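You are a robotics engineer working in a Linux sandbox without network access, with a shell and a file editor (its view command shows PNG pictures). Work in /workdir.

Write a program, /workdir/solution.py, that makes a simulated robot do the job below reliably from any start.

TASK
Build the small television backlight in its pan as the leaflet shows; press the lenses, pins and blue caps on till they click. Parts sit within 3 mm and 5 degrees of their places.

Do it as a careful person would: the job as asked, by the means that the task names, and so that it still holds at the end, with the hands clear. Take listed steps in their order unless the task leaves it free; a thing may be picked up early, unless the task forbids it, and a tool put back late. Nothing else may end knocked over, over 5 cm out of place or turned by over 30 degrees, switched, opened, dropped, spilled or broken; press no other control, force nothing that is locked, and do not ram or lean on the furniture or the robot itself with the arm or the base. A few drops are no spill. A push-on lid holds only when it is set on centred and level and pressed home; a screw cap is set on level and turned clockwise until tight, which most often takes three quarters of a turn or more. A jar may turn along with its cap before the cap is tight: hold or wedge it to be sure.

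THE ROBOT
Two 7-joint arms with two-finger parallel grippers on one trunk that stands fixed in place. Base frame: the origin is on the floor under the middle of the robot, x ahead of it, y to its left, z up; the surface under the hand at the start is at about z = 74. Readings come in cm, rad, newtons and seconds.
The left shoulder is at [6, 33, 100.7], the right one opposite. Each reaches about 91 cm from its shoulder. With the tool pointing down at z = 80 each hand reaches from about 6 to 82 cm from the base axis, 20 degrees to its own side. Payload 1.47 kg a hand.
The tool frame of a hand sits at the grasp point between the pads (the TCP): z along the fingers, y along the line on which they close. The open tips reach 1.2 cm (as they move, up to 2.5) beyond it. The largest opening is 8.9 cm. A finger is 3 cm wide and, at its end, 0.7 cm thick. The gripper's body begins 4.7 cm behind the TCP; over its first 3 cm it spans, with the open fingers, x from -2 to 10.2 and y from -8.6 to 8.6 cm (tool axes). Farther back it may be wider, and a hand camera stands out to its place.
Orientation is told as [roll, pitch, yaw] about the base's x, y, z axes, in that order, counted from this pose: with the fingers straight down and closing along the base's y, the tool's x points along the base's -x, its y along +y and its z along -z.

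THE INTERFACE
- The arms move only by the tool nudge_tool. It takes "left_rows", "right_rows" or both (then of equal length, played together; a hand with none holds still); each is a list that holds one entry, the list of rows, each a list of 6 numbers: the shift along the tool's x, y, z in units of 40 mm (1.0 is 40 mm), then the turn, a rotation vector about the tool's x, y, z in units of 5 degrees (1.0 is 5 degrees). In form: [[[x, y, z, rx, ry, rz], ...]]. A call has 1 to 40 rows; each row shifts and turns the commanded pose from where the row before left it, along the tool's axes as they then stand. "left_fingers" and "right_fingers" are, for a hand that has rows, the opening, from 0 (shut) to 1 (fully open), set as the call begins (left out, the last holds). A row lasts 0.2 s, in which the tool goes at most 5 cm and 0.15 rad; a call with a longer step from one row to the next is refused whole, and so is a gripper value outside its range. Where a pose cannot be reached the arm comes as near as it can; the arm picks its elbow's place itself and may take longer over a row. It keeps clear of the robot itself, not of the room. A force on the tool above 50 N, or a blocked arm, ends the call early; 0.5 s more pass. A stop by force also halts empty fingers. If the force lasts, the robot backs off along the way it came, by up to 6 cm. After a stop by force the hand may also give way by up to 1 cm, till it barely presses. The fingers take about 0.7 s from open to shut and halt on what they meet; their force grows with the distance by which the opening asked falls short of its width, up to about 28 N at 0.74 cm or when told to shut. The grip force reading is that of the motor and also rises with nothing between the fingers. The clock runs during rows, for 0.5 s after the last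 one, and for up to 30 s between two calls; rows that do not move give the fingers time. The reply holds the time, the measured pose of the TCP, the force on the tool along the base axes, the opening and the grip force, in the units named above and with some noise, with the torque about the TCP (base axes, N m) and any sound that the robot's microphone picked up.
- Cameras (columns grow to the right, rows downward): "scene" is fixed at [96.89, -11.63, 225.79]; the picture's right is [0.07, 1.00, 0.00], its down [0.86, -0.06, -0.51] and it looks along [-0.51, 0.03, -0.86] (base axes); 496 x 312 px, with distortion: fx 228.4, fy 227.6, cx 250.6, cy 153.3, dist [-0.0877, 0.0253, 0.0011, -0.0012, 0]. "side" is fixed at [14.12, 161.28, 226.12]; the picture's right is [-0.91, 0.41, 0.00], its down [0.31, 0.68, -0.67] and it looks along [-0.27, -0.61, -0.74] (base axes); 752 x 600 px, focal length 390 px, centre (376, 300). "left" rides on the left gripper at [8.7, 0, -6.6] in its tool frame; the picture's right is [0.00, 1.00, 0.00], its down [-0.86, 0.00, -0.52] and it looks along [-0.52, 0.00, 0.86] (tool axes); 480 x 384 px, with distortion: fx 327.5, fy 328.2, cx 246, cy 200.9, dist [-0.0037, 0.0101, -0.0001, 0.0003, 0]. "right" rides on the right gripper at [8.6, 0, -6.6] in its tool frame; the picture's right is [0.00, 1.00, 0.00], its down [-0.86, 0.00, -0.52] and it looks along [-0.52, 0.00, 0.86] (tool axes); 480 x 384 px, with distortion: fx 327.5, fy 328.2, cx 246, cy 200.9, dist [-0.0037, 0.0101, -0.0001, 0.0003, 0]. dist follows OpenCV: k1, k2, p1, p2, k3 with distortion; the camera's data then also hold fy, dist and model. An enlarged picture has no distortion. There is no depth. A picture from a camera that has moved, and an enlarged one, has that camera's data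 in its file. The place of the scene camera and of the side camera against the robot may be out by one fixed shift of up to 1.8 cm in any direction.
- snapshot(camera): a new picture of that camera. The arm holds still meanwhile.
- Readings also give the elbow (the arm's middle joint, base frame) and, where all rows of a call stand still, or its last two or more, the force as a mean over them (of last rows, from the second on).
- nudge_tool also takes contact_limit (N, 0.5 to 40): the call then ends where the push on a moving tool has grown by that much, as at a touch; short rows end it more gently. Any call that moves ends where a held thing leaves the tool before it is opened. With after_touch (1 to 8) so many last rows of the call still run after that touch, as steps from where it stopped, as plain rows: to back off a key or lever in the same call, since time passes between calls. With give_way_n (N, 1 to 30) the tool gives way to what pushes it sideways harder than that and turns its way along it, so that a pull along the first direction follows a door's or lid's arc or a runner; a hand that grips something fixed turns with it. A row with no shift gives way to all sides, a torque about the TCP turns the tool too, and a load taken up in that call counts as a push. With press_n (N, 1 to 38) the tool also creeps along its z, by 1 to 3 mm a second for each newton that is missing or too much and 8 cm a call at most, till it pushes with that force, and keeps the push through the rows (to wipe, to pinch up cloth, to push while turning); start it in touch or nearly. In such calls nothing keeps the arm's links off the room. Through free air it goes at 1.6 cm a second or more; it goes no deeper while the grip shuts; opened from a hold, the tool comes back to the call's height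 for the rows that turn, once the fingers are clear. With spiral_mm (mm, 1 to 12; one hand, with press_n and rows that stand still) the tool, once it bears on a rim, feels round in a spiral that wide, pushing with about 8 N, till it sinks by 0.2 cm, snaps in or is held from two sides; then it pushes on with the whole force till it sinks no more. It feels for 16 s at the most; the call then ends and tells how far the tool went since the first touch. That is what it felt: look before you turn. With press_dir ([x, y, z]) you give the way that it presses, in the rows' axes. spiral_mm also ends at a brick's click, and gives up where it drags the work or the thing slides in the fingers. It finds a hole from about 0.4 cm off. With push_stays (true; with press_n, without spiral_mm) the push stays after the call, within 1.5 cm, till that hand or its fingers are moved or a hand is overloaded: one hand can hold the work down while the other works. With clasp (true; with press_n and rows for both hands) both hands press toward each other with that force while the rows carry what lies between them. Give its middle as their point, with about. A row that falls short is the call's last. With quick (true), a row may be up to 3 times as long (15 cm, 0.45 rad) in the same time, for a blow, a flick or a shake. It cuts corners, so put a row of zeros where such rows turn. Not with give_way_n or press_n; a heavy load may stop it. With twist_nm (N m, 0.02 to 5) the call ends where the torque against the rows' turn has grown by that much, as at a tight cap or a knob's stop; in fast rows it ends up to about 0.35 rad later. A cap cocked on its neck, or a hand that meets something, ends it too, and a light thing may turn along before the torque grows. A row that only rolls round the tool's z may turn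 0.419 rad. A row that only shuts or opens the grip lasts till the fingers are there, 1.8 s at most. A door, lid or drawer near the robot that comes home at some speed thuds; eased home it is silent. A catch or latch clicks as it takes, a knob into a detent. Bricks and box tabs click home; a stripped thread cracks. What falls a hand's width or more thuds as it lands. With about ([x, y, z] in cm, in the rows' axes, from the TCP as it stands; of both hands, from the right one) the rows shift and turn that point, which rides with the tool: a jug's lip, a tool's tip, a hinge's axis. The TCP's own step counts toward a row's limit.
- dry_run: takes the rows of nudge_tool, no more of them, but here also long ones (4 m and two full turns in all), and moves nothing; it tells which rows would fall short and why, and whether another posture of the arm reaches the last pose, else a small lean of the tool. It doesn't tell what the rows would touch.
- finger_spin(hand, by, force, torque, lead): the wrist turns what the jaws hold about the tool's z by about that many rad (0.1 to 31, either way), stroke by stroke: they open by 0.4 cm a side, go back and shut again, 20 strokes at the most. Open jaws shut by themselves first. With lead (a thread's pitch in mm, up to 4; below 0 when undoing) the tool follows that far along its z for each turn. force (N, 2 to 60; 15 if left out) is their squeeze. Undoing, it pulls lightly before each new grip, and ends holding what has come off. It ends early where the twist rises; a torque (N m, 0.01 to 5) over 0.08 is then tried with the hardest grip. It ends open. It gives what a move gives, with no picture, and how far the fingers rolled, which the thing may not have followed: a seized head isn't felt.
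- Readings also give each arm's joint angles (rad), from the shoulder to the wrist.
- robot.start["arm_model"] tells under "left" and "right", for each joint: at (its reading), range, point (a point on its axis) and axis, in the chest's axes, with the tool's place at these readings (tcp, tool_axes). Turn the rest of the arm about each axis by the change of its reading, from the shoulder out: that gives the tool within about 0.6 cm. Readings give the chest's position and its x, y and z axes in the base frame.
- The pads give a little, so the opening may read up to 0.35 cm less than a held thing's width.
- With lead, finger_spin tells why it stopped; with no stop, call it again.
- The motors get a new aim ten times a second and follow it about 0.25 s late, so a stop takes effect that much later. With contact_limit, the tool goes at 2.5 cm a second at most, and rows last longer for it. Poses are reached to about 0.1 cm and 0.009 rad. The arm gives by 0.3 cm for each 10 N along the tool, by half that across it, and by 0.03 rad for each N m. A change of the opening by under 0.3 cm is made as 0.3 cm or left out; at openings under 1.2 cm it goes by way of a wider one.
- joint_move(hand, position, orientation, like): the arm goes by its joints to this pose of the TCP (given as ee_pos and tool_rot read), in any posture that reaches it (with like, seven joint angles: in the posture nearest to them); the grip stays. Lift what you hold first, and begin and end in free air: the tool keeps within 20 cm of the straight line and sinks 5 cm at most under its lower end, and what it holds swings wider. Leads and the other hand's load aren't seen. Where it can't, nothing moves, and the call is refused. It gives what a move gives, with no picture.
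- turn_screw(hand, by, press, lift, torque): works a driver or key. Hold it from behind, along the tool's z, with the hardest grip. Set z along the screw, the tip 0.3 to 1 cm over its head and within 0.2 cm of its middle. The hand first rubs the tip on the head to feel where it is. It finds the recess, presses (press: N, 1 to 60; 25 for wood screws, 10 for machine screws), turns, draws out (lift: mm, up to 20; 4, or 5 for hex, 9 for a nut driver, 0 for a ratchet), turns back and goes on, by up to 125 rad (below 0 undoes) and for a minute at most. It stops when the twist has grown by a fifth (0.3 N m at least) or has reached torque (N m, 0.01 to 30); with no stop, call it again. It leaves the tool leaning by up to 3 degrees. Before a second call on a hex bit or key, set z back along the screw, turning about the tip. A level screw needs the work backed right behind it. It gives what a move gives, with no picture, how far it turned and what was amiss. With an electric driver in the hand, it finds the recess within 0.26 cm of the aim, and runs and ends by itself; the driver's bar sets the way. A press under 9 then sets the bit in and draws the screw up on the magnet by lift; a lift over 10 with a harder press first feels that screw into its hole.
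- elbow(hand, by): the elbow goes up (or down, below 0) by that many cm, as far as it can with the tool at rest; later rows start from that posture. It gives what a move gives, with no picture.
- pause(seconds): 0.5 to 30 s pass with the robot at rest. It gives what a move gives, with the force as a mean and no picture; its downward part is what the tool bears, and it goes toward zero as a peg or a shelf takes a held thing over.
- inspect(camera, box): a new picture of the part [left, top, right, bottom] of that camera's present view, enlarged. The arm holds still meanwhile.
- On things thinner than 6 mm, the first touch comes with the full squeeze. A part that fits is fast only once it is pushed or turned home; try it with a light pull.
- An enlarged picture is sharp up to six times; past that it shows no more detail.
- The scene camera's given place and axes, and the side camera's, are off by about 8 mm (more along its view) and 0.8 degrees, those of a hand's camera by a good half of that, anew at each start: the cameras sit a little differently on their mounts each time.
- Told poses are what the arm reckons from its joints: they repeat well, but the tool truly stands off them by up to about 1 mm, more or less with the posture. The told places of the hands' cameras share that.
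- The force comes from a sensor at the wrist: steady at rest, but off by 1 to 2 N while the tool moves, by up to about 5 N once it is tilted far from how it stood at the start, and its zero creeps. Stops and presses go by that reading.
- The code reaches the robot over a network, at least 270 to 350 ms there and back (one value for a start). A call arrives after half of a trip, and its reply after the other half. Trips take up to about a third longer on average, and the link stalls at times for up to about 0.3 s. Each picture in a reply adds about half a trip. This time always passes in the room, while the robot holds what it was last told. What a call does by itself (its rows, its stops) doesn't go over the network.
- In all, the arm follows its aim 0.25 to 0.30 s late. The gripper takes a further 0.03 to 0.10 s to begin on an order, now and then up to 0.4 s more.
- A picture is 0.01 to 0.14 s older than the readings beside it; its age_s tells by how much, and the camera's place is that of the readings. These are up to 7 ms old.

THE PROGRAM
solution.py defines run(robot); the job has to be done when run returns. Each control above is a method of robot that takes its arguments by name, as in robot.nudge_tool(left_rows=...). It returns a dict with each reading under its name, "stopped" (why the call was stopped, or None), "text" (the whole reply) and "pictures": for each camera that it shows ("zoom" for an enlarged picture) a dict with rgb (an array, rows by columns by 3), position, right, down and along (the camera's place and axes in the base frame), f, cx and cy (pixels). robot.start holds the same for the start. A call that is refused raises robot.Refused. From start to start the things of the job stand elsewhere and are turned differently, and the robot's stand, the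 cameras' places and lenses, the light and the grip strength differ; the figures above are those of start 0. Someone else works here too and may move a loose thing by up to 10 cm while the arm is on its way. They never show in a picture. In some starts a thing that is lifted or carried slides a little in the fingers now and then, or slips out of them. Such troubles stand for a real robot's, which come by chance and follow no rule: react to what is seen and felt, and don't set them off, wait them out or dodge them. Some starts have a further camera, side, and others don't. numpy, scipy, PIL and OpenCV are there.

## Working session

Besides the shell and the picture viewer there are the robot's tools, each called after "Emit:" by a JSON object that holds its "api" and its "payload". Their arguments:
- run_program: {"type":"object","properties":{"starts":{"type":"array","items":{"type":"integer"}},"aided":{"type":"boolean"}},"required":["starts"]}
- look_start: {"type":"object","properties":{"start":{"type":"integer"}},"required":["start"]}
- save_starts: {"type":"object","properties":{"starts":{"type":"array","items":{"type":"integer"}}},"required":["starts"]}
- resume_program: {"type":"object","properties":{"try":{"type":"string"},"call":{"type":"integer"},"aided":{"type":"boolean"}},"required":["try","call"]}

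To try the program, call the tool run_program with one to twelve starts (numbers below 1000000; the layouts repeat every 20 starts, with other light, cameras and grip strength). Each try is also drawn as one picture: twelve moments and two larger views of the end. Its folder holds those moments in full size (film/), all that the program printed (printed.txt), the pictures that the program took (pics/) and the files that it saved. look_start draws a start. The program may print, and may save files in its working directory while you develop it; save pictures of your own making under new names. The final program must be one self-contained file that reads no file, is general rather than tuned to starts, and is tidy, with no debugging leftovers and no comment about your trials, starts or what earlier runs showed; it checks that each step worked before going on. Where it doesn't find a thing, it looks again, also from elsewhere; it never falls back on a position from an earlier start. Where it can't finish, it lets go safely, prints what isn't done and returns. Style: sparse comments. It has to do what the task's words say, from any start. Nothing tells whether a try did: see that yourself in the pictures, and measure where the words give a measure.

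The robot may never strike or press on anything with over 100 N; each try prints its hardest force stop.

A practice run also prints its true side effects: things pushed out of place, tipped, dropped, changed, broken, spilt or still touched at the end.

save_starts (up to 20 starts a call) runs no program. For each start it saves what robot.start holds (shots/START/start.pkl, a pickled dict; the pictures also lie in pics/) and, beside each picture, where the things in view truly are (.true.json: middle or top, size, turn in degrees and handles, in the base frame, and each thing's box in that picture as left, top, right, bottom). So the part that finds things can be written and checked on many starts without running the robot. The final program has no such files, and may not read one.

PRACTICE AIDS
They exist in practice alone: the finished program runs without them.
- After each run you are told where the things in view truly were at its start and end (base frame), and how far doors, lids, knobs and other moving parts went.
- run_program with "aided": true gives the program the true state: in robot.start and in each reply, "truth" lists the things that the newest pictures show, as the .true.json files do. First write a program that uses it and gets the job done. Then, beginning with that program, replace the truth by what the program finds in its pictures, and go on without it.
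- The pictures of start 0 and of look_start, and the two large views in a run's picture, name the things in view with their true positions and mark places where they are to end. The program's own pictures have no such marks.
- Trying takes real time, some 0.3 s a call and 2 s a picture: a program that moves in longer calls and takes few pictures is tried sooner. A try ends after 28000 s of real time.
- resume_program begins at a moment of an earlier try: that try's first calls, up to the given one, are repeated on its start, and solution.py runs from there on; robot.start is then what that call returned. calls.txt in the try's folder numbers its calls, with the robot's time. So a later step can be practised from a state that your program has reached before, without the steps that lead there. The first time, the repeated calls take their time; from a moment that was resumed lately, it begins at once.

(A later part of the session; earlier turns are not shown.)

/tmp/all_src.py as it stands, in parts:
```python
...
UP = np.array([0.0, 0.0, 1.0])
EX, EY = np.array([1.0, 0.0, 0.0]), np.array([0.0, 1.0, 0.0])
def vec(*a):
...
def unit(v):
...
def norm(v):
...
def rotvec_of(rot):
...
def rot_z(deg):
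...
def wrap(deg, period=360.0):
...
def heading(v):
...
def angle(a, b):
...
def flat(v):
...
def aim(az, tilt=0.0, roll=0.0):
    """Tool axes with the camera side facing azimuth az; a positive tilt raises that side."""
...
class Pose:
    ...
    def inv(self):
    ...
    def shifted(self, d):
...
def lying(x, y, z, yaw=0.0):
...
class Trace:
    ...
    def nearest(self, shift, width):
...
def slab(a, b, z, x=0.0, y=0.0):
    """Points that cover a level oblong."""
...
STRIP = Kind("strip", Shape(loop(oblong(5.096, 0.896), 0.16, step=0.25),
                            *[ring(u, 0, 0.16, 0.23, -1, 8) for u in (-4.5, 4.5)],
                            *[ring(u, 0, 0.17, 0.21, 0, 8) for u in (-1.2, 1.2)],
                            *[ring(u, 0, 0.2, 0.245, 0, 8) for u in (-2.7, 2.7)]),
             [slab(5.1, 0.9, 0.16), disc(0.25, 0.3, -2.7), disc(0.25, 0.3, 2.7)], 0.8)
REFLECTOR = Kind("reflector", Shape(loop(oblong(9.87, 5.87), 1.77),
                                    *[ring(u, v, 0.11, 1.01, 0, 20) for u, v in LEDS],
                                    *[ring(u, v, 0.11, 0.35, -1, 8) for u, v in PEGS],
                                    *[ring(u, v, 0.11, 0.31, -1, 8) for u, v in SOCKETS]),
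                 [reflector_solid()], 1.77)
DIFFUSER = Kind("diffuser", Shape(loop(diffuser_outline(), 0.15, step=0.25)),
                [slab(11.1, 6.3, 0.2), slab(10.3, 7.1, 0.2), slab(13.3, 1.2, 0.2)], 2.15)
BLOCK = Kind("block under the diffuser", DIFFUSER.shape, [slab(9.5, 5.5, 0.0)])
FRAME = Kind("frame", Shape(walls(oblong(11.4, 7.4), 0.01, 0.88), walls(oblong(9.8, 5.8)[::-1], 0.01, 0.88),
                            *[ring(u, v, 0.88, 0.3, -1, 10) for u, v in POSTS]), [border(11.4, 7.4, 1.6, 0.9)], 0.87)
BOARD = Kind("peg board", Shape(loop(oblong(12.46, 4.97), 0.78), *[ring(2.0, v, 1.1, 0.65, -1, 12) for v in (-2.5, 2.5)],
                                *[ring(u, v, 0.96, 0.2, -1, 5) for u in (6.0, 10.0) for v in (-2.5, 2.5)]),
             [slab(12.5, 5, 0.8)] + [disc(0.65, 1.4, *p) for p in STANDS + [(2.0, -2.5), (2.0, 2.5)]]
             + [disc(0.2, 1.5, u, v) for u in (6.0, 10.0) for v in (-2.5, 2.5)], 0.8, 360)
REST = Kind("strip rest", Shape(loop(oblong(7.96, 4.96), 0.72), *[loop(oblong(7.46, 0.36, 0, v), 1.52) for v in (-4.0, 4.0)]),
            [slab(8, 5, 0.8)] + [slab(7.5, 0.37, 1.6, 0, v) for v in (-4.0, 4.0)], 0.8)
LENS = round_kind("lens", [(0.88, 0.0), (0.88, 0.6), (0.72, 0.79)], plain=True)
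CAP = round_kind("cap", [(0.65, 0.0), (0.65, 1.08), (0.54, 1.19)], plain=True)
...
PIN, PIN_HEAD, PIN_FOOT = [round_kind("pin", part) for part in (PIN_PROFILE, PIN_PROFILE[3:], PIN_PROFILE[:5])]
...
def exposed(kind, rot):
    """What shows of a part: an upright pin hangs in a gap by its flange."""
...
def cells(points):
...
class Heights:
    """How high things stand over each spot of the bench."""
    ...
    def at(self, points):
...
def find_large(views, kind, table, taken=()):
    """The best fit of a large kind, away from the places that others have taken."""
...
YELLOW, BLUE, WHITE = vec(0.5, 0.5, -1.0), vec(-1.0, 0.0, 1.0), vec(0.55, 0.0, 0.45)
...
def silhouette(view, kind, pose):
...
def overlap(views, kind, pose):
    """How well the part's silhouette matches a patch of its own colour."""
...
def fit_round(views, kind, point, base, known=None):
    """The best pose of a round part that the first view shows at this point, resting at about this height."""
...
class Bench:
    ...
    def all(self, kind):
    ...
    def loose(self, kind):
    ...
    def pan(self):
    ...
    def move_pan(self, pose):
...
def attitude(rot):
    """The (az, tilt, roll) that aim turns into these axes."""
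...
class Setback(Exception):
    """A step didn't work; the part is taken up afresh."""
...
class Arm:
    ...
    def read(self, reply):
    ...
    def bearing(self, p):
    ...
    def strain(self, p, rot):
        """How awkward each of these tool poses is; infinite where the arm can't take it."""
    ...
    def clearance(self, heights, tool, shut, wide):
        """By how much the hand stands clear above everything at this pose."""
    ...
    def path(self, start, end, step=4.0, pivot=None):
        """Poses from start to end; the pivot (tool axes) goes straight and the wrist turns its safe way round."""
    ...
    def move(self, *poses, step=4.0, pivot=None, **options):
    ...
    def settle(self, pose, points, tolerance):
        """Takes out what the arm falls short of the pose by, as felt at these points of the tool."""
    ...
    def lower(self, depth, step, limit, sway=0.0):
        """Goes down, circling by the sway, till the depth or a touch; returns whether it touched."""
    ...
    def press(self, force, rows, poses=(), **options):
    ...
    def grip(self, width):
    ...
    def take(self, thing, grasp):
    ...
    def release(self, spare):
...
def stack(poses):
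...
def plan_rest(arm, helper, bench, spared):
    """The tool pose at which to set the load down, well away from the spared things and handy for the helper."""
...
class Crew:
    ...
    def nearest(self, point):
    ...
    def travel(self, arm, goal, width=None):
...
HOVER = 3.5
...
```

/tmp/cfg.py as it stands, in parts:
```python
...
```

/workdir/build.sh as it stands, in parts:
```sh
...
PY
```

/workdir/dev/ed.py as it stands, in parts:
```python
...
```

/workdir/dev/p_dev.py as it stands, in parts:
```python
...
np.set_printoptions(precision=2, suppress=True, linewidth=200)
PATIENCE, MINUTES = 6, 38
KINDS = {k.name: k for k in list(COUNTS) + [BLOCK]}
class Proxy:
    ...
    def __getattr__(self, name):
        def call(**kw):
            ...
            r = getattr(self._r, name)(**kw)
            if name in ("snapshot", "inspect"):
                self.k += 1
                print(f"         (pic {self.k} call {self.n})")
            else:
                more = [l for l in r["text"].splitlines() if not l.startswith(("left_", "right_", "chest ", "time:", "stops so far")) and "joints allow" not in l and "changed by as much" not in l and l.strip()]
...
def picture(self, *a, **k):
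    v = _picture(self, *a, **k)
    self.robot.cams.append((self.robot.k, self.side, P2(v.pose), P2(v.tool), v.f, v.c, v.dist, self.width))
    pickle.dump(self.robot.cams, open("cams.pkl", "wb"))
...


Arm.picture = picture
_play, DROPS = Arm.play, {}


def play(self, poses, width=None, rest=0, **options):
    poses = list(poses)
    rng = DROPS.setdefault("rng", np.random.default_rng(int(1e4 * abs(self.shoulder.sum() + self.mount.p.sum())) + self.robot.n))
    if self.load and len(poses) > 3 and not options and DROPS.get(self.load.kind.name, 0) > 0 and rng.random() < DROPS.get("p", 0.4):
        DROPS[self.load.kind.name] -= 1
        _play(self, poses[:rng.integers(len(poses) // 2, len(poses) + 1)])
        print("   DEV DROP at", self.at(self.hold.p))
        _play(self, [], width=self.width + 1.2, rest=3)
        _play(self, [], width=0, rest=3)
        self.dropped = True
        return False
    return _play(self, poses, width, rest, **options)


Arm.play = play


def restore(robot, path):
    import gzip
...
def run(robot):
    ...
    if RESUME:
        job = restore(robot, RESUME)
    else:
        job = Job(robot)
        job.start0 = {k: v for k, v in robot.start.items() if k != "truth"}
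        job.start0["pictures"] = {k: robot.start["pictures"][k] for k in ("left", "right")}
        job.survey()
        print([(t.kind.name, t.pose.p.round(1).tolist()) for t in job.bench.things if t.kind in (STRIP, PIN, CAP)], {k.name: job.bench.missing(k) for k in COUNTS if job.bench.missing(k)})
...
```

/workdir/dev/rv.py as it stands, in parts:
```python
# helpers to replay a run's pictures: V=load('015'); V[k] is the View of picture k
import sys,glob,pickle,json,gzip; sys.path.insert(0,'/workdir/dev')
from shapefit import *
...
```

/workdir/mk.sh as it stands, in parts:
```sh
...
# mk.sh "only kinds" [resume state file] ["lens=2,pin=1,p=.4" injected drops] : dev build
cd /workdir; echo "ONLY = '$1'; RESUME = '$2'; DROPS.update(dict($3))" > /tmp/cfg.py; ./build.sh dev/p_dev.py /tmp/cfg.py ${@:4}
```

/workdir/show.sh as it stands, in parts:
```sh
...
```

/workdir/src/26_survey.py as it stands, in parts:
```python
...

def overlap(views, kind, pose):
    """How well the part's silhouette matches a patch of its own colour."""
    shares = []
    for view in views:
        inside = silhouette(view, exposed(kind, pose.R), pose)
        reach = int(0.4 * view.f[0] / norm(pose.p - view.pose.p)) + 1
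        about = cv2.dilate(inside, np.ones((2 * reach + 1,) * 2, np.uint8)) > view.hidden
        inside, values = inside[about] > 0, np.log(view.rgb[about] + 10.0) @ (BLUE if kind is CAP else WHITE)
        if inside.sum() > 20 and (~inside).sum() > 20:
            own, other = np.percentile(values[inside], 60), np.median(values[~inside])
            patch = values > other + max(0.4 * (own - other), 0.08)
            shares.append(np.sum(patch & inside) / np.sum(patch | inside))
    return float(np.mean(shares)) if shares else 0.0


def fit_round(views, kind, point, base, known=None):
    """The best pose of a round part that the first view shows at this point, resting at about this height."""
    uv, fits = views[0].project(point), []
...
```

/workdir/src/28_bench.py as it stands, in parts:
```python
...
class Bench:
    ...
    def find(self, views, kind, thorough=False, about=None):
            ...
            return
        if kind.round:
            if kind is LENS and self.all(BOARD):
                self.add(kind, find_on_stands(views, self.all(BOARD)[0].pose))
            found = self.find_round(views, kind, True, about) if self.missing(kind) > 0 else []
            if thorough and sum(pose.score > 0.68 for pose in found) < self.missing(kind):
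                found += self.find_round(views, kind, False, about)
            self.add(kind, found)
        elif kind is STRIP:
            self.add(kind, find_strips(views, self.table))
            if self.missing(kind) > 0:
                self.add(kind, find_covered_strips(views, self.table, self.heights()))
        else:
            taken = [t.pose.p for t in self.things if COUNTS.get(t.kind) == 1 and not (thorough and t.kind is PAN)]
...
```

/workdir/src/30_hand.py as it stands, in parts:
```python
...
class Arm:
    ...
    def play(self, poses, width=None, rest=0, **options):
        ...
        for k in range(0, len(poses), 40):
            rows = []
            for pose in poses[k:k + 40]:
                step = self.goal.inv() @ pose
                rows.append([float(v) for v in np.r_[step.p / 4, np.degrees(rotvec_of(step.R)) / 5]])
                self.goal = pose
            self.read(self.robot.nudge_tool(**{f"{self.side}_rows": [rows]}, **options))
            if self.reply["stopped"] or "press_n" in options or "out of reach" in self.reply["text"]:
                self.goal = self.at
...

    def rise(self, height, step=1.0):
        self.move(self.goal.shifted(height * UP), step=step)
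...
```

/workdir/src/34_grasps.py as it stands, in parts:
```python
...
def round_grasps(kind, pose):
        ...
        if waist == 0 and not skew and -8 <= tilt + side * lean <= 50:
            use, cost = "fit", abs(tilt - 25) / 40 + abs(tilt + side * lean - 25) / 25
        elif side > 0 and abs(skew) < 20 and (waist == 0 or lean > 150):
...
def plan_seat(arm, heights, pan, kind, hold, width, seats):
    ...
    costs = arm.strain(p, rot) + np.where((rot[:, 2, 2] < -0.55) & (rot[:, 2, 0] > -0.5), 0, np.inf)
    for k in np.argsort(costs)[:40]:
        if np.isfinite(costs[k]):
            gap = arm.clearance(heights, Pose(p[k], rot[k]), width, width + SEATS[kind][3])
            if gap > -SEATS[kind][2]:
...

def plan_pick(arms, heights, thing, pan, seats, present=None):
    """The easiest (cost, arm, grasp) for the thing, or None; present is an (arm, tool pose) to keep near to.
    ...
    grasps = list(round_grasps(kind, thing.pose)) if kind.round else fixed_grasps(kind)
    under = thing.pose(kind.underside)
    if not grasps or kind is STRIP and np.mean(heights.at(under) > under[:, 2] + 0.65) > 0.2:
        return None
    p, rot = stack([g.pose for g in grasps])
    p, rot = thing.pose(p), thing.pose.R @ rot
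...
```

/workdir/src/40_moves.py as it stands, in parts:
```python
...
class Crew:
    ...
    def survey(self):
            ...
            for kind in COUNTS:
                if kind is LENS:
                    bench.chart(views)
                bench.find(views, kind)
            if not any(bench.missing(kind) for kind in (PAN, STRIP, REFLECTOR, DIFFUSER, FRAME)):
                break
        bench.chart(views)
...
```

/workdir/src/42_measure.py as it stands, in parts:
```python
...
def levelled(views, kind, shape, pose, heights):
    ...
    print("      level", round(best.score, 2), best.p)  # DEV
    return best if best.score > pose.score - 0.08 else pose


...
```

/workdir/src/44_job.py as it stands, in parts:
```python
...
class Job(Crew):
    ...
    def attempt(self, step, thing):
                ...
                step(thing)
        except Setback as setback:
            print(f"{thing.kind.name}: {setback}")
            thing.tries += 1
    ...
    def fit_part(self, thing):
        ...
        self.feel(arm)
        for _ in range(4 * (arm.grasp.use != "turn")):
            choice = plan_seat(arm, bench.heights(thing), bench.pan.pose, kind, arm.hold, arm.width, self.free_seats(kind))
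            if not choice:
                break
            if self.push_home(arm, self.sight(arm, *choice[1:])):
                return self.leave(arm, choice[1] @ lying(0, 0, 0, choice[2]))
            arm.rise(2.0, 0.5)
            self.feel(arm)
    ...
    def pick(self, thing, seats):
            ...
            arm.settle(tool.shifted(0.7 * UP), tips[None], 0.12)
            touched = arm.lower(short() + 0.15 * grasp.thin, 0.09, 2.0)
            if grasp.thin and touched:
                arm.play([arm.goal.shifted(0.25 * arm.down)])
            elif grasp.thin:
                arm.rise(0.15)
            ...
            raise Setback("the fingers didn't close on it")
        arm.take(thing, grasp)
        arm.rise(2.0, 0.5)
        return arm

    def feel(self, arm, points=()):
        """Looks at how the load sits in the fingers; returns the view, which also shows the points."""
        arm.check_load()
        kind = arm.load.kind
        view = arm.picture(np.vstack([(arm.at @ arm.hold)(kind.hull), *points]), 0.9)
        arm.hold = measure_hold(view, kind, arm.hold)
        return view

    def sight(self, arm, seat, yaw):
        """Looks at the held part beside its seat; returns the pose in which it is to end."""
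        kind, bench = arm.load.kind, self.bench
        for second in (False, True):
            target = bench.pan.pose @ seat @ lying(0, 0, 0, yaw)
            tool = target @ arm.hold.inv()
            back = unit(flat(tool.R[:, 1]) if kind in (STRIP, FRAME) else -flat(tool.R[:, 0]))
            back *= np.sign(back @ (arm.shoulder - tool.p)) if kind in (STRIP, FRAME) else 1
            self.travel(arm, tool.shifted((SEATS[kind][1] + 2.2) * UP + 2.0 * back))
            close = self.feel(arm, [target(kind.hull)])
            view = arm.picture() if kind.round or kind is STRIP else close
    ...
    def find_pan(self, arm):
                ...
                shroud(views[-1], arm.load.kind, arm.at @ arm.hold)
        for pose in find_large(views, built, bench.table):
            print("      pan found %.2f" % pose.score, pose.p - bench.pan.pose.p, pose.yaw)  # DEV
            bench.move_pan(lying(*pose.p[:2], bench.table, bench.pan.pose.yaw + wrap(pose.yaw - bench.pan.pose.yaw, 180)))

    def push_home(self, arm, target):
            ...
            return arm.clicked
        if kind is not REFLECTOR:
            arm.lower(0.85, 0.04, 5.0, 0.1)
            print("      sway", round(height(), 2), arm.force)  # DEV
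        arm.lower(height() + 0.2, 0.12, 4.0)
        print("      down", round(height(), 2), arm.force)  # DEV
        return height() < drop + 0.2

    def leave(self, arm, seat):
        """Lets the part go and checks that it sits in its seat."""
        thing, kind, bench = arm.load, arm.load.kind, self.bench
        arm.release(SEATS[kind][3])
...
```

```bash
cd /workdir && python3 - <<'E'
import json,glob
f=glob.glob('shots/14/**/*scene*.true.json',recursive=True)
print(f)
d=json.load(open(f[0]))
d=d if isinstance(d,list) else d.get('things',d)
for t in d:
    s=json.dumps(t)
    if any(k in s for k in('cap','lens','pin')): print(s[:330])
E
cat dev/data.py dev/draw.py | head -60
```

```text
['shots/14/pics/000_scene.true.json']
{"name": "round lens", "centre": [57.4, 18.9, 75.8], "size": [1.8, 1.8, 0.8], "yaw": -88.0, "tilt": 0, "foot_top_z": [75.4, 76.2]}
{"name": "round lens", "centre": [57.6, 14.9, 75.8], "size": [1.8, 1.8, 0.8], "yaw": -88.0, "tilt": 0, "foot_top_z": [75.4, 76.2]}
{"name": "round lens", "centre": [57.7, 10.9, 75.8], "size": [1.8, 1.8, 0.8], "yaw": -88.0, "tilt": 0, "foot_top_z": [75.4, 76.2]}
{"name": "round lens", "centre": [62.4, 19.1, 75.8], "size": [1.8, 1.8, 0.8], "yaw": -88.0, "tilt": 0, "foot_top_z": [75.4, 76.2]}
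{"name": "round lens", "centre": [62.5, 15.1, 75.8], "size": [1.8, 1.8, 0.8], "yaw": -88.0, "tilt": 0, "foot_top_z": [75.4, 76.2]}
{"name": "round lens", "centre": [62.7, 11.1, 75.8], "size": [1.8, 1.8, 0.8], "yaw": -88.0, "tilt": 0, "foot_top_z": [75.4, 76.2]}
{"name": "support pin", "centre": [50.3, 19.3, 74.5], "size": [1.4, 1.4, 2.2], "yaw": -42.0, "tilt": 106, "foot_top_z": [73.3, 75.7]}
{"name": "support pin", "centre": [53.4, 8.3, 74.5], "size": [1.4, 1.4, 2.2], "yaw": 176.0, "tilt": 106, "foot_top_z": [73.3, 75.8]}
{"name": "blue push cap", "centre": [53.1, -1.4, 74.6], "size": [1.3, 1.3, 1.2], "yaw": 3.0, "tilt": 180, "foot_top_z": [74.0, 75.2]}
import pickle, glob, numpy as np
from PIL import Image
def load(start):
    d=glob.glob(f'/workdir/runs/01[012]_start{start}')[0]
    L=pickle.load(open(d+'/log.pkl','rb'))
    fs=[f for f in sorted(glob.glob(d+'/pics/*.png')) if '/000_' not in f]
    assert len(fs)==len(L['log']),(len(fs),len(L['log']))
    for e,f in zip(L['log'],fs):
        e['pic']['rgb']=np.array(Image.open(f).convert('RGB')); e['file']=f
    return L
def src(*names):
    g={}
    code=''.join(open(f).read()+'\n\n' for f in sorted(glob.glob('/workdir/src/*.py')) if not names or any(n in f for n in names))
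    open('/tmp/all_src.py','w').write(code)
    exec(compile(code,'/tmp/all_src.py','exec'),g)
    return g
def survey(start,g):
    """calibrated survey views of a dataset start"""
    import os
    L=load(start); out=[]
    Pose,View,Rotation=g['Pose'],g['View'],g['Rotation']
    for h in('left','right'):
        E=[e for e in L['log'] if e['h']==h and e['tag'] in('survey','pan')]
        V=[View(e['pic']) for e in E]
        M=[Pose(e['pos'],Rotation.from_euler('xyz',e['rot']).as_matrix()@np.diag([-1.,1,-1])).inv()@v.told for e,v in zip(E,V)]
        a=g['Arm'].__new__(g['Arm']); a.mount=Pose(np.median([m.p for m in M],0),Rotation.from_matrix([m.R for m in M]).mean().as_matrix()); a.width=8.88; a.fix=Pose()
        c=f'/tmp/fix_{start}_{h}.pkl'
        if os.path.exists(c):
            a.fix=Pose(*pickle.load(open(c,'rb')))
            for v in V: v.pose=v.told@a.fix; a.mask(v)
        else:
            assert a.calibrate(V[:4]),(start,h)
            for v in V: v.pose=v.told@a.fix; a.mask(v)
            pickle.dump((a.fix.p,a.fix.R),open(c,'wb'))
        for e,v in zip(E,V): v.tag=e['tag']; v.h=h; v.fix=a.fix
        out+=V
    return out,L['truth']
import numpy as np, cv2
def overlay(view, items, scale=2, crop=None):
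    im=cv2.resize(view.rgb,None,fx=scale,fy=scale,interpolation=cv2.INTER_CUBIC)
    for shape,pose in items:
        rows=shape.edges(pose.inv()(view.pose.p))
        uv=view.project(pose(rows[:,:3]))
        for u,v in uv:
            if abs(u)<3000 and abs(v)<3000: cv2.circle(im,(int(((u+.5)*scale-.5)*16),int(((v+.5)*scale-.5)*16)),14,(255,0,0),-1,cv2.LINE_AA,4)
    return im
def save(path,ims,cols=2):
    H=max(i.shape[0] for i in ims);W=max(i.shape[1] for i in ims)
    rows=(len(ims)+cols-1)//cols
    o=np.zeros((H*rows,W*cols,3),np.uint8)
    for k,i in enumerate(ims): o[k//cols*H:k//cols*H+i.shape[0],k%cols*W:k%cols*W+i.shape[1]]=i
    cv2.imwrite(path,o[...,::-1])
```

```bash
cd /workdir && W=230 ./show.sh 022_start70 | sed -n '/#56 pick lens/,/#84/p' | cut -c1-230 | head -70
```

```text
#56 pick lens right fit 2.4 [54.9 21.7 78.4] [48. 25. .]
 short -.01 False width 1.77 [ .6 -.5 -.4]
#57 hold firm .96 [.01 .05 . ] .0 loose .96 [ .01 .04 -.01] [. . .]
#58 hold firm .95 [-. -. .] .0 loose .95 [-. -. .] [. . .]
#59 pan .91 [-.05 .01 -.02] .08 .19
 seat .73 [-.04 .03 . ]
 aim [10. 25. .] [ .01 .05 -.02] [-.02 .11 -.08]
 down .22
 (nudge_tool 266: ['heard: snap'])
 press [ 2.5 -.9 21. ] True [ .06 -.01 -.32]
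## checkpoint 269 t 517 done 8
#60 pick lens right fit 2.4 [54.5 25.7 78.4] [48. 25. .]
 short .04 False width 1.77 [ .7 -.3 -.8]
#61 hold firm .81 [-.11 -.03 . ] .0 loose .83 [-.09 -.01 .06] [. . .]
#62 hold firm .65 [-. -.01 . ] .0 loose .65 [.02 .01 .06] [. . .]
#63 pan .92 [ .02 .01 -.04] -.06 .13
 seat .77 [-.05 .01 . ]
 aim [23. 25. .] [-.02 . -.02] [-.07 .03 .42]
 down .12
 press [ 3. -.8 21.8] False [ .02 .05 -.23]
 (nudge_tool 288: ['the right tool went since the first touch: [-.84, -.29, .0]'])
 press [ 5.8 -6.2 5.9] False [-.82 -.28 -.2 ]
#64 hold firm .62 [-.05 -.08 . ] .0 loose .68 [-.04 -.07 .11] [. . .]
#65 hold firm .67 [-.06 -.02 . ] .0 loose .69 [-.02 -.01 .07] [. . .]
#66 pan .33 [.26 .16 . ] .37 .0
#67 #68 pan found .91 [-1.14 .14 -.07] 95.31
#69 hold firm .68 [-. . .] .0 loose .69 [.03 .01 .06] [. . .]
#70 pan .93 [-.04 -.01 -.09] -.02 .09
 seat .78 [-.05 -.01 . ]
 aim [11. 25. .] [ .02 . -.04] [-.07 .1 -.12]
 down -.13
 press [ .2 -2.9 25. ] False [ .05 -.08 -.32]
 (nudge_tool 308: ['the right tool went since the first touch: [-1.14, -.32, .02]'])
 press [ 4.8 -4.1 5.9] False [-1.08 -.37 -.3 ]
#71 hold firm .64 [.03 .03 . ] .0 loose .66 [.07 .04 .12] [. . .]
#72 hold firm .63 [ . -.01 . ] .0 loose .62 [.02 . .07] [. . .]
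#73 pan .41 [ .06 .14 -. ] 1.8 .01
#74 #75 pan found .87 [-1.36 .05 -.08] 97.08
#76 hold firm .63 [-. .01 . ] .0 loose .65 [.02 .01 .07] [. . .]
#77 pan .93 [-. -.04 -.09] -.03 .09
 seat .16 [.19 .15 . ]
 aim [13. 25. .] [-.02 -.02 -.01] [ .03 -.11 .31]
 down .17
 press [ .5 -1.9 25.3] False [ .08 -.01 .13]
 (nudge_tool 327: ['the right tool went since the first touch: [-.68, -1.26, -.43]', 'stopped in row 5 (right hand): it sank and bears again, or is held from two sides; the commanded pose is now the measured one'])
 press [ .6 -.9 .5] False [-.53 -1.17 -.29]
#78 hold firm .62 [-. . .] .0 loose .86 [.07 .02 .36] [. . .]
 set down [ 66.18 -31.11 76.77] [-30. 25.32 .17] .00
## checkpoint 336 t 654 done 8
#79 #80 round .85 178 .85 [ 65.91 -30.72 74.11] [ 65.92 -30.71 74.16]
 pick lens right shift 18.6 [ 66.1 -30.7 76.8] [24. 25. -.]
 short 1.29 True width 2.73 [ .6 -.9 .2]
lens: the fingers didn't close on it
## checkpoint 345 t 670 done 8
#81 #82 round .9 2 .9 [ 65.98 -30.75 74.34] [ 65.98 -30.75 74.35]
 pick lens right fit 3.3 [ 66.1 -30.9 77.1] [-48. 25. .]
 short 1.34 True width 2.73 [ .4 -1.3 1.2]
lens: the fingers didn't close on it
## checkpoint 353 t 682 done 8
#83 #84 round .62 20 .6 [ 65.96 -30.92 74.27] [ 65.97 -30.82 74.3 ]
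```

```bash
cd /workdir && cp -r src /tmp/src_022 && cat > /tmp/e1.py <<'E'
import sys; sys.path.insert(0,'/workdir/dev')
from ed import *
# a. overlap
cut('26','def overlap(','def fit_round(','''def overlap(views, kind, pose):
    """How well the part's silhouette matches a patch of its own colour; white in the shade shows by its want of blue."""
    shares = []
    for view in views:
        inside = silhouette(view, exposed(kind, pose.R), pose)
        reach = int(0.4 * view.f[0] / norm(pose.p - view.pose.p)) + 1
        about = cv2.dilate(inside, np.ones((2 * reach + 1,) * 2, np.uint8)) > view.hidden
        inside = inside[about] > 0
        if inside.sum() > 20 and (~inside).sum() > 20:
            values = np.log(view.rgb[about] + 10.0) @ np.transpose([BLUE] if kind is CAP else [WHITE, -BLUE])
            own, other = np.percentile(values[inside], 60, axis=0), np.median(values[~inside], axis=0)
            patch = values > other + np.maximum(0.4 * (own - other), 0.08)
            shares.append(np.max(patch[inside].sum(0) / (inside.sum() + patch[~inside].sum(0))))
    return float(np.mean(shares)) if shares else 0.0


''')
# h. levelled
sub('42','''    return best if best.score > pose.score - 0.08 else pose
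''','''    if best.score > pose.score - 0.08:
        return best
    if angle(pose.axis, UP) < 4 and abs(best.p[2] - pose.p[2]) < 0.25:
        pose.p[2], pose.R = best.p[2], rot_z(pose.yaw)
    return pose
''')
# g. lens tilt
sub('34','''            use, cost = "fit", abs(tilt - 25) / 40 + abs(tilt + side * lean - 25) / 25''',
'''            best = 15 if kind is LENS else 25
            use, cost = "fit", abs(tilt - best) / 40 + abs(tilt + side * lean - best) / 25''')
# c. lens azimuth
sub('34','''    for k in np.argsort(costs)[:40]:
        if np.isfinite(costs[k]):
            gap''','''    if kind is LENS:
        costs += 1.5 * (np.abs(rot[:, :, 1] @ pan.R[:, 0]) > 0.88)
    for k in np.argsort(costs)[:40]:
        if np.isfinite(costs[k]):
            gap''')
# e. way out
sub('34','''def plan_pick(arms''','''def ways_out(heights, thing):
    """How much of a strip lies under other things, and the level shifts that free it, the shortest first."""
    under = thing.pose(slab(5.1, 0.9, 0.0)[::11])
    covered = heights.at(under) > under[:, 2] + 0.65
    own, ways = Heights(np.zeros_like(heights.z), [thing]) if covered.any() else None, []
    for way in range(0, 360, 15) if covered.any() else ():
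        shifts = np.outer(np.arange(0.3, 7.0, 0.3), rot_z(thing.pose.yaw + way) @ EX)
        trail = under + shifts[:, None]
        rise = heights.at(trail) - under[:, 2]
        blocked = np.maximum.accumulate(np.mean((rise > 0.3) & (own.close[cells(trail)] == 0), axis=1) > 0.004)
        free = np.flatnonzero(~blocked[2:] & np.all(rise[:-2] < 0.65, axis=1))
        ways += list(shifts[free[:1] + 2])
    return covered.mean(), sorted(ways, key=norm)


def plan_pick(arms''')
sub('34','''    under = thing.pose(kind.underside)
    if not grasps or kind is STRIP and np.mean(heights.at(under) > under[:, 2] + 0.65) > 0.2:
        return None
''','''    covered, ways = ways_out(heights, thing) if kind is STRIP else (0.0, [])
    if not grasps or covered > (0.45 if ways else 0.03):
        return None
''')
sub('44','''        arm.take(thing, grasp)
        arm.rise(2.0, 0.5)
        return arm
''','''        arm.take(thing, grasp)
        if thing.kind is STRIP:
            self.draw_out(arm)
        arm.rise(2.0, 0.5)
        return arm

    def draw_out(self, arm):
        """Draws the gripped strip out from under whatever lies on it."""
        heights = self.bench.heights(arm.load)
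        gap = lambda shift: arm.clearance(heights, arm.at.shifted(shift), arm.width, arm.width)
        for way in ways_out(heights, arm.load)[1]:
            if min(gap(way / 2), gap(way)) > min(gap(0), 0) - 0.1:
                print("      draw out", way)  # DEV
                return arm.move(arm.goal.shifted(0.3 * UP), arm.goal.shifted(way + 0.3 * UP), step=0.4, contact_limit=10.0)
''')
# g. z correction
sub('44','''            touched = arm.lower(short() + 0.15 * grasp.thin, 0.09, 2.0)
''','''            touched = arm.lower(short() + 0.15 * grasp.thin, 0.09, 2.0)
            if not touched and short() > 0.06:
                touched = arm.lower(short(), 0.06, 2.0)
''')
# c. pressing
cut('44','''        if kind.round:
            arm.lower(height() + 0.2, 0.1, 3.0)''','''        if kind is not REFLECTOR:
            arm.lower(0.85''','''        if kind.round:
            arm.lower(height() + 0.2, 0.1, 3.0)
            print("      down", round(height(), 2))  # DEV
            for astray in (height() > {LENS: 0.45, PIN: 0.38, CAP: 0.75}[kind], True):
                if not arm.clicked:
                    if astray:
                        arm.circle(0.22)
                        print("      circled", round(height(), 2))  # DEV
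                    arm.click()
                    print("      press", arm.clicked, arm.at(arm.hold.p) - target.p)  # DEV
            return arm.clicked
''')
sub('44','''            print("      sway", round(height(), 2), arm.force)  # DEV
        arm.lower(height() + 0.2, 0.12, 4.0)
        print("      down", round(height(), 2), arm.force)  # DEV
''','''            print("      sway", round(height(), 2), arm.force)  # DEV
        arm.lower(height() + 0.2, 0.12, 4.0)
        print("      down", round(height(), 2), arm.force)  # DEV
        if kind is STRIP and height() > drop + 0.2:
            arm.circle(0.22)
            arm.lower(height() + 0.2, 0.12, 4.0)
            print("      circled", round(height(), 2), arm.force)  # DEV
''')
sub('30','''    def rise(self, height''','''    def circle(self, radius):
        """Circles ever wider under a light push, so that a peg and its hole find each other."""
        start = self.goal
        self.press(2.5, 2, [start.shifted(rot_z(60 * k) @ EX * radius * min(1, k / 14, (24 - k) / 3)) for k in range(1, 25)])

    def click(self):
        self.press(30, 5)
        print("      pressed", self.force, self.at.p)  # DEV
        self.press(1.5, 4)

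    def rise(self, height''')
sub('44','''        for _ in range(4 * (arm.grasp.use != "turn")):
''','''        for again in range(4 * (arm.grasp.use != "turn")):
''')
sub('44','''            if self.push_home(arm, self.sight(arm, *choice[1:])):
                return self.leave(arm, choice[1] @ lying(0, 0, 0, choice[2]))
''','''            target = self.sight(arm, *choice[1:])
            if self.push_home(arm, target):
                return self.leave(arm, choice[1] @ lying(0, 0, 0, choice[2]))
            if again and kind in (LENS, CAP) and arm.at(arm.hold.p)[2] < target.p[2] + 0.45:
                return self.tamp(arm, target, choice[1])
''')
sub('44','''    def leave(self, arm, seat):''','''    def tamp(self, arm, target, seat):
        """Lets go of a part that is on its seat, and presses it home from above with the shut fingertips."""
        thing = arm.load
        arm.release(SEATS[thing.kind][3])
        arm.rise(HOVER, 0.7)
        thing.pose = target
        tool = by_corner(target.p + thing.kind.hull[:, 2].max() * UP - 0.15 * flat(arm.goal.R[:, 0]), arm.goal.R, 1, 0.0)
        arm.move(tool.shifted(2.0 * UP), step=1.0, width=0)
        arm.move(tool.shifted(0.9 * UP), step=0.5)
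        arm.settle(tool.shifted(0.9 * UP), vec(0, 0, 2.5)[None], 0.1)
        arm.lower(1.2, 0.1, 3.0)
        arm.click()
        print("      tamp", arm.clicked, arm.at.p - tool.p)  # DEV
        arm.rise(HOVER, 0.7)
        if not arm.clicked:
            raise Setback("it doesn't click")
        thing.seat = seat

    def leave(self, arm, seat):''')
# d, f. sighting
cut('44','''            tool = target @ arm.hold.inv()
            back =''','''            close = self.feel(arm, [target''','''            self.travel(arm, lookout(arm, target))
''')
sub('34','''def ways_out(heights''','''def lookout(arm, target):
    """The tool pose over the load's seat from which the camera sees past the load."""
    kind = arm.load.kind
    tool = target.shifted((SEATS[kind][1] + 2.2) * UP) @ arm.hold.inv()
    ahead, aside = unit(flat(tool.R[:, 0])), unit(flat(tool.R[:, 1]))
    if kind is STRIP:
        spin = 18 * np.sign(wrap(arm.bearing(tool.p) - heading(ahead)))
        return lying(*target.p, spin) @ Pose(-target.p) @ tool
    if kind is FRAME:
        return tool.shifted(2.0 * aside * np.sign(aside @ (arm.shoulder - tool.p)))
    return tool.shifted((8.0 if kind is DIFFUSER and arm.hold.p[0] > 3 else -2.0) * ahead)


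def ways_out(heights''')
sub('44','''        for pose in find_large(views, built, bench.table):
            print("      pan found %.2f" % pose.score, pose.p - bench.pan.pose.p, pose.yaw)  # DEV
            bench.move_pan(lying(*pose.p[:2], bench.table, bench.pan.pose.yaw + wrap(pose.yaw - bench.pan.pose.yaw, 180)))
''','''        others = [t.pose.p for t in bench.things if t.kind in (BOARD, REST, BLOCK)]
        for pose in find_large(views, built, bench.table, others):
            print("      pan found %.2f" % pose.score, pose.p - bench.pan.pose.p, pose.yaw)  # DEV
            if pose.score > 0.62 and norm(pose.p - bench.pan.pose.p) < 12:
                bench.move_pan(lying(*pose.p[:2], bench.table, bench.pan.pose.yaw + wrap(pose.yaw - bench.pan.pose.yaw, 180)))
''')
# refusals
sub('30','''            rows = []
            for pose in poses[k:k + 40]:
                step = self.goal.inv() @ pose
                rows.append([float(v) for v in np.r_[step.p / 4, np.degrees(rotvec_of(step.R)) / 5]])
                self.goal = pose
            self.read(self.robot.nudge_tool(**{f"{self.side}_rows": [rows]}, **options))
''','''            part = poses[k:k + 40]
            steps = [a.inv() @ b for a, b in zip([self.goal] + part, part)]
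            rows = [np.r_[step.p / 4, np.degrees(rotvec_of(step.R)) / 5].tolist() for step in steps]
            self.read(self.robot.nudge_tool(**{f"{self.side}_rows": [rows]}, **options))
            self.goal = part[-1]
''')
sub('44','''        except Setback as setback:
''','''        except (Setback, self.robot.Refused) as setback:
''')
E
python3 /tmp/e1.py && ./mk.sh "" && grep -n "def round_pinch" -A3 src/34_grasps.py | head
```

```text
2218 lines
93:def round_pinch(kind, lean, tilt, skew, waist, use, edge):
94-    """A tool pose in the axes of a part that leans toward the camera's side, and how well the pads cover it."""
95-    low, high, radius = WAISTS[kind][0][waist]
96-    rot, tool = rot_z(skew) @ rot_y(lean), aim(0, tilt)
```

```bash
cd /workdir && cat > /tmp/e2.py <<'E'
import sys; sys.path.insert(0,'/workdir/dev')
from ed import *
sub('44','''        tool = by_corner(target.p + thing.kind.hull[:, 2].max() * UP - 0.15 * flat(arm.goal.R[:, 0]), arm.goal.R, 1, 0.0)
''','''        az, tilt, _ = attitude(arm.goal.R)
        tool = by_corner(target.p + rot_z(az) @ vec(-0.15, 0, thing.kind.hull[:, 2].max()), aim(az, max(tilt, 8)), 8, 0.0)
''')
sub('dev/p_dev.py','''            if name in ("snapshot", "inspect"):
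                self.k += 1
''','''            if name in ("snapshot", "inspect"):
                self.k += 1
                self.truth = r.get("truth")
''')
sub('dev/p_dev.py','''Arm.picture = picture
''','''Arm.picture = picture
_remeasure, MEASURED, JOB = remeasure, [], []
NAMES = dict(lens="round lens", pin="support pin", cap="blue push cap", strip="strip")


def true_near(kind, p):
    truth = [t for t in JOB[0].robot.__dict__.get("truth") or [] if NAMES.get(kind.name, kind.name) in t["name"] and "centre" in t]
    t = min(truth, key=lambda t: norm(np.array(t["centre"]) - p), default=None)
    return t and (t["centre"], t.get("tilt"), t.get("yaw"))


def remeasure(thing, heights):
    found, t = _remeasure(thing, heights), true_near(thing.kind, thing.middle)
    MEASURED.append((thing.kind.name, [v.k for v in thing.views], P2(thing.pose), P2(found), t,
                     [(o.kind.name, P2(o.pose)) for o in JOB[0].bench.things if o is not thing]))
    pickle.dump(MEASURED, open("measured.pkl", "wb"))
    if t and (found is None or norm(found(thing.kind.middle) - t[0]) > 0.25 or abs(angle(found.axis, UP) - t[1]) > 12):
        print("      TRUE", t)
    return found


''')
sub('dev/p_dev.py','''    self.robot.cams.append(''','''    v.k = self.robot.k
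    self.robot.cams.append(''')
sub('dev/p_dev.py','''        job = restore(robot, RESUME)
    else:
        job = Job(robot)
''','''        job = restore(robot, RESUME)
        JOB.append(job)
    else:
        job = Job(robot)
        JOB.append(job)
''')
sub('dev/p_dev.py','PATIENCE, MINUTES = 6, 38','PATIENCE, MINUTES = 9, 48')
E
python3 /tmp/e2.py; cat > dev/p_drop.py <<'E'
def run(robot):
    robot = Proxy(robot)
    job = Job(robot); JOB.append(job)
    job.survey(); bench = job.bench
    rng = np.random.default_rng(int(1e4 * abs(job.arms[0].shoulder.sum() + job.arms[0].mount.p.sum())))
    try:
        # LED pinch
        strip = max(bench.loose(STRIP), key=lambda t: t.pose.p[2])
        job.attempt(job.move_aside, strip)
        for tilt, d, az in ((8, 0.5, 0), (28, 0.1, 0), (16, 0.25, 0), (3, 1.0, 0), (16, 0.25, 90)):
            arm = job.nearest(strip.middle)
            opts = [strip.pose @ by_corner(vec(u, 0, 0.0) - d * rot_z(a + az) @ EX, aim(a + az, tilt), tilt, 0.5) for u, a in ((2.7, 0), (-2.7, 180))]
            k = int(np.argmin(arm.strain(*stack(opts)))); rel = strip.pose.inv() @ opts[k]
            strip.views = []
            job.examine(arm, strip, opts[k].shifted(HOVER * UP), 1.4)
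            tool = strip.pose @ rel; tips = vec(0, 0, 2.5)
            job.travel(arm, tool.shifted(HOVER * UP), 1.4)
            arm.lower(HOVER - 0.7, 0.5, 4.0); arm.settle(tool.shifted(0.7 * UP), tips[None], 0.08)
            touched = arm.lower(1.0, 0.09, 2.0)
            arm.play([arm.goal.shifted(0.25 * arm.down)])
            arm.grip(0.4); arm.grip(0); w = arm.width
            arm.rise(1.5, 0.3); arm.play([], rest=4)
            arm.picture(strip.pose(STRIP.hull), 1.5)
            print("LED", tilt, d, az, touched, "width %.2f %.2f" % (w, arm.width), true_near(STRIP, strip.middle))
            arm.lower(1.5, 0.2, 2.0); arm.grip(1.4); arm.rise(HOVER)
    except Exception:
        print(traceback.format_exc())
    for rnd in range(2):
        for thing in list(bench.loose(LENS)):
            try:
                arm = job.pick(thing, []); job.feel(arm)
                where = rng.random()
                heights = bench.heights(thing)
                tool = plan_rest(arm, job.nearest(bench.pan.pose.p), bench, job.covers())
                p = tool(arm.hold.p) if where < 0.6 else bench.pan.pose((rng.uniform(-8, 8), rng.uniform(-4, 4), 0)) if where < 0.85 else bench.all(REFLECTOR)[0].pose.p
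                rot = aim(arm.bearing(p), rng.choice([72, 72, -35]))
                tool = Pose(vec(p[0], p[1], bench.table + rng.uniform(7, 12)) - rot @ arm.hold.p, rot)
                job.travel(arm, tool); about = arm.at(arm.hold.p)
                arm.release(2.0); bench.things.remove(thing)
                job.search(LENS, about)
                new = bench.all(LENS)[-1]
                print("dropped", about, "found", new.middle, round(angle(new.pose.axis, UP)), true_near(LENS, new.middle))
                if rnd:
                    job.approach(new, [])
            except (Setback, robot.Refused) as e:
                print("setback", e)
                if job.busy.load:
                    job.attempt(job.put_back, job.busy.load)
            except SystemError:
                return
            except Exception:
                print(traceback.format_exc())
    print("\n" * 3 + " " * 2600 + "END")
E
./mk.sh "" "" "" dev/p_drop.py
```

```text
2298 lines
```

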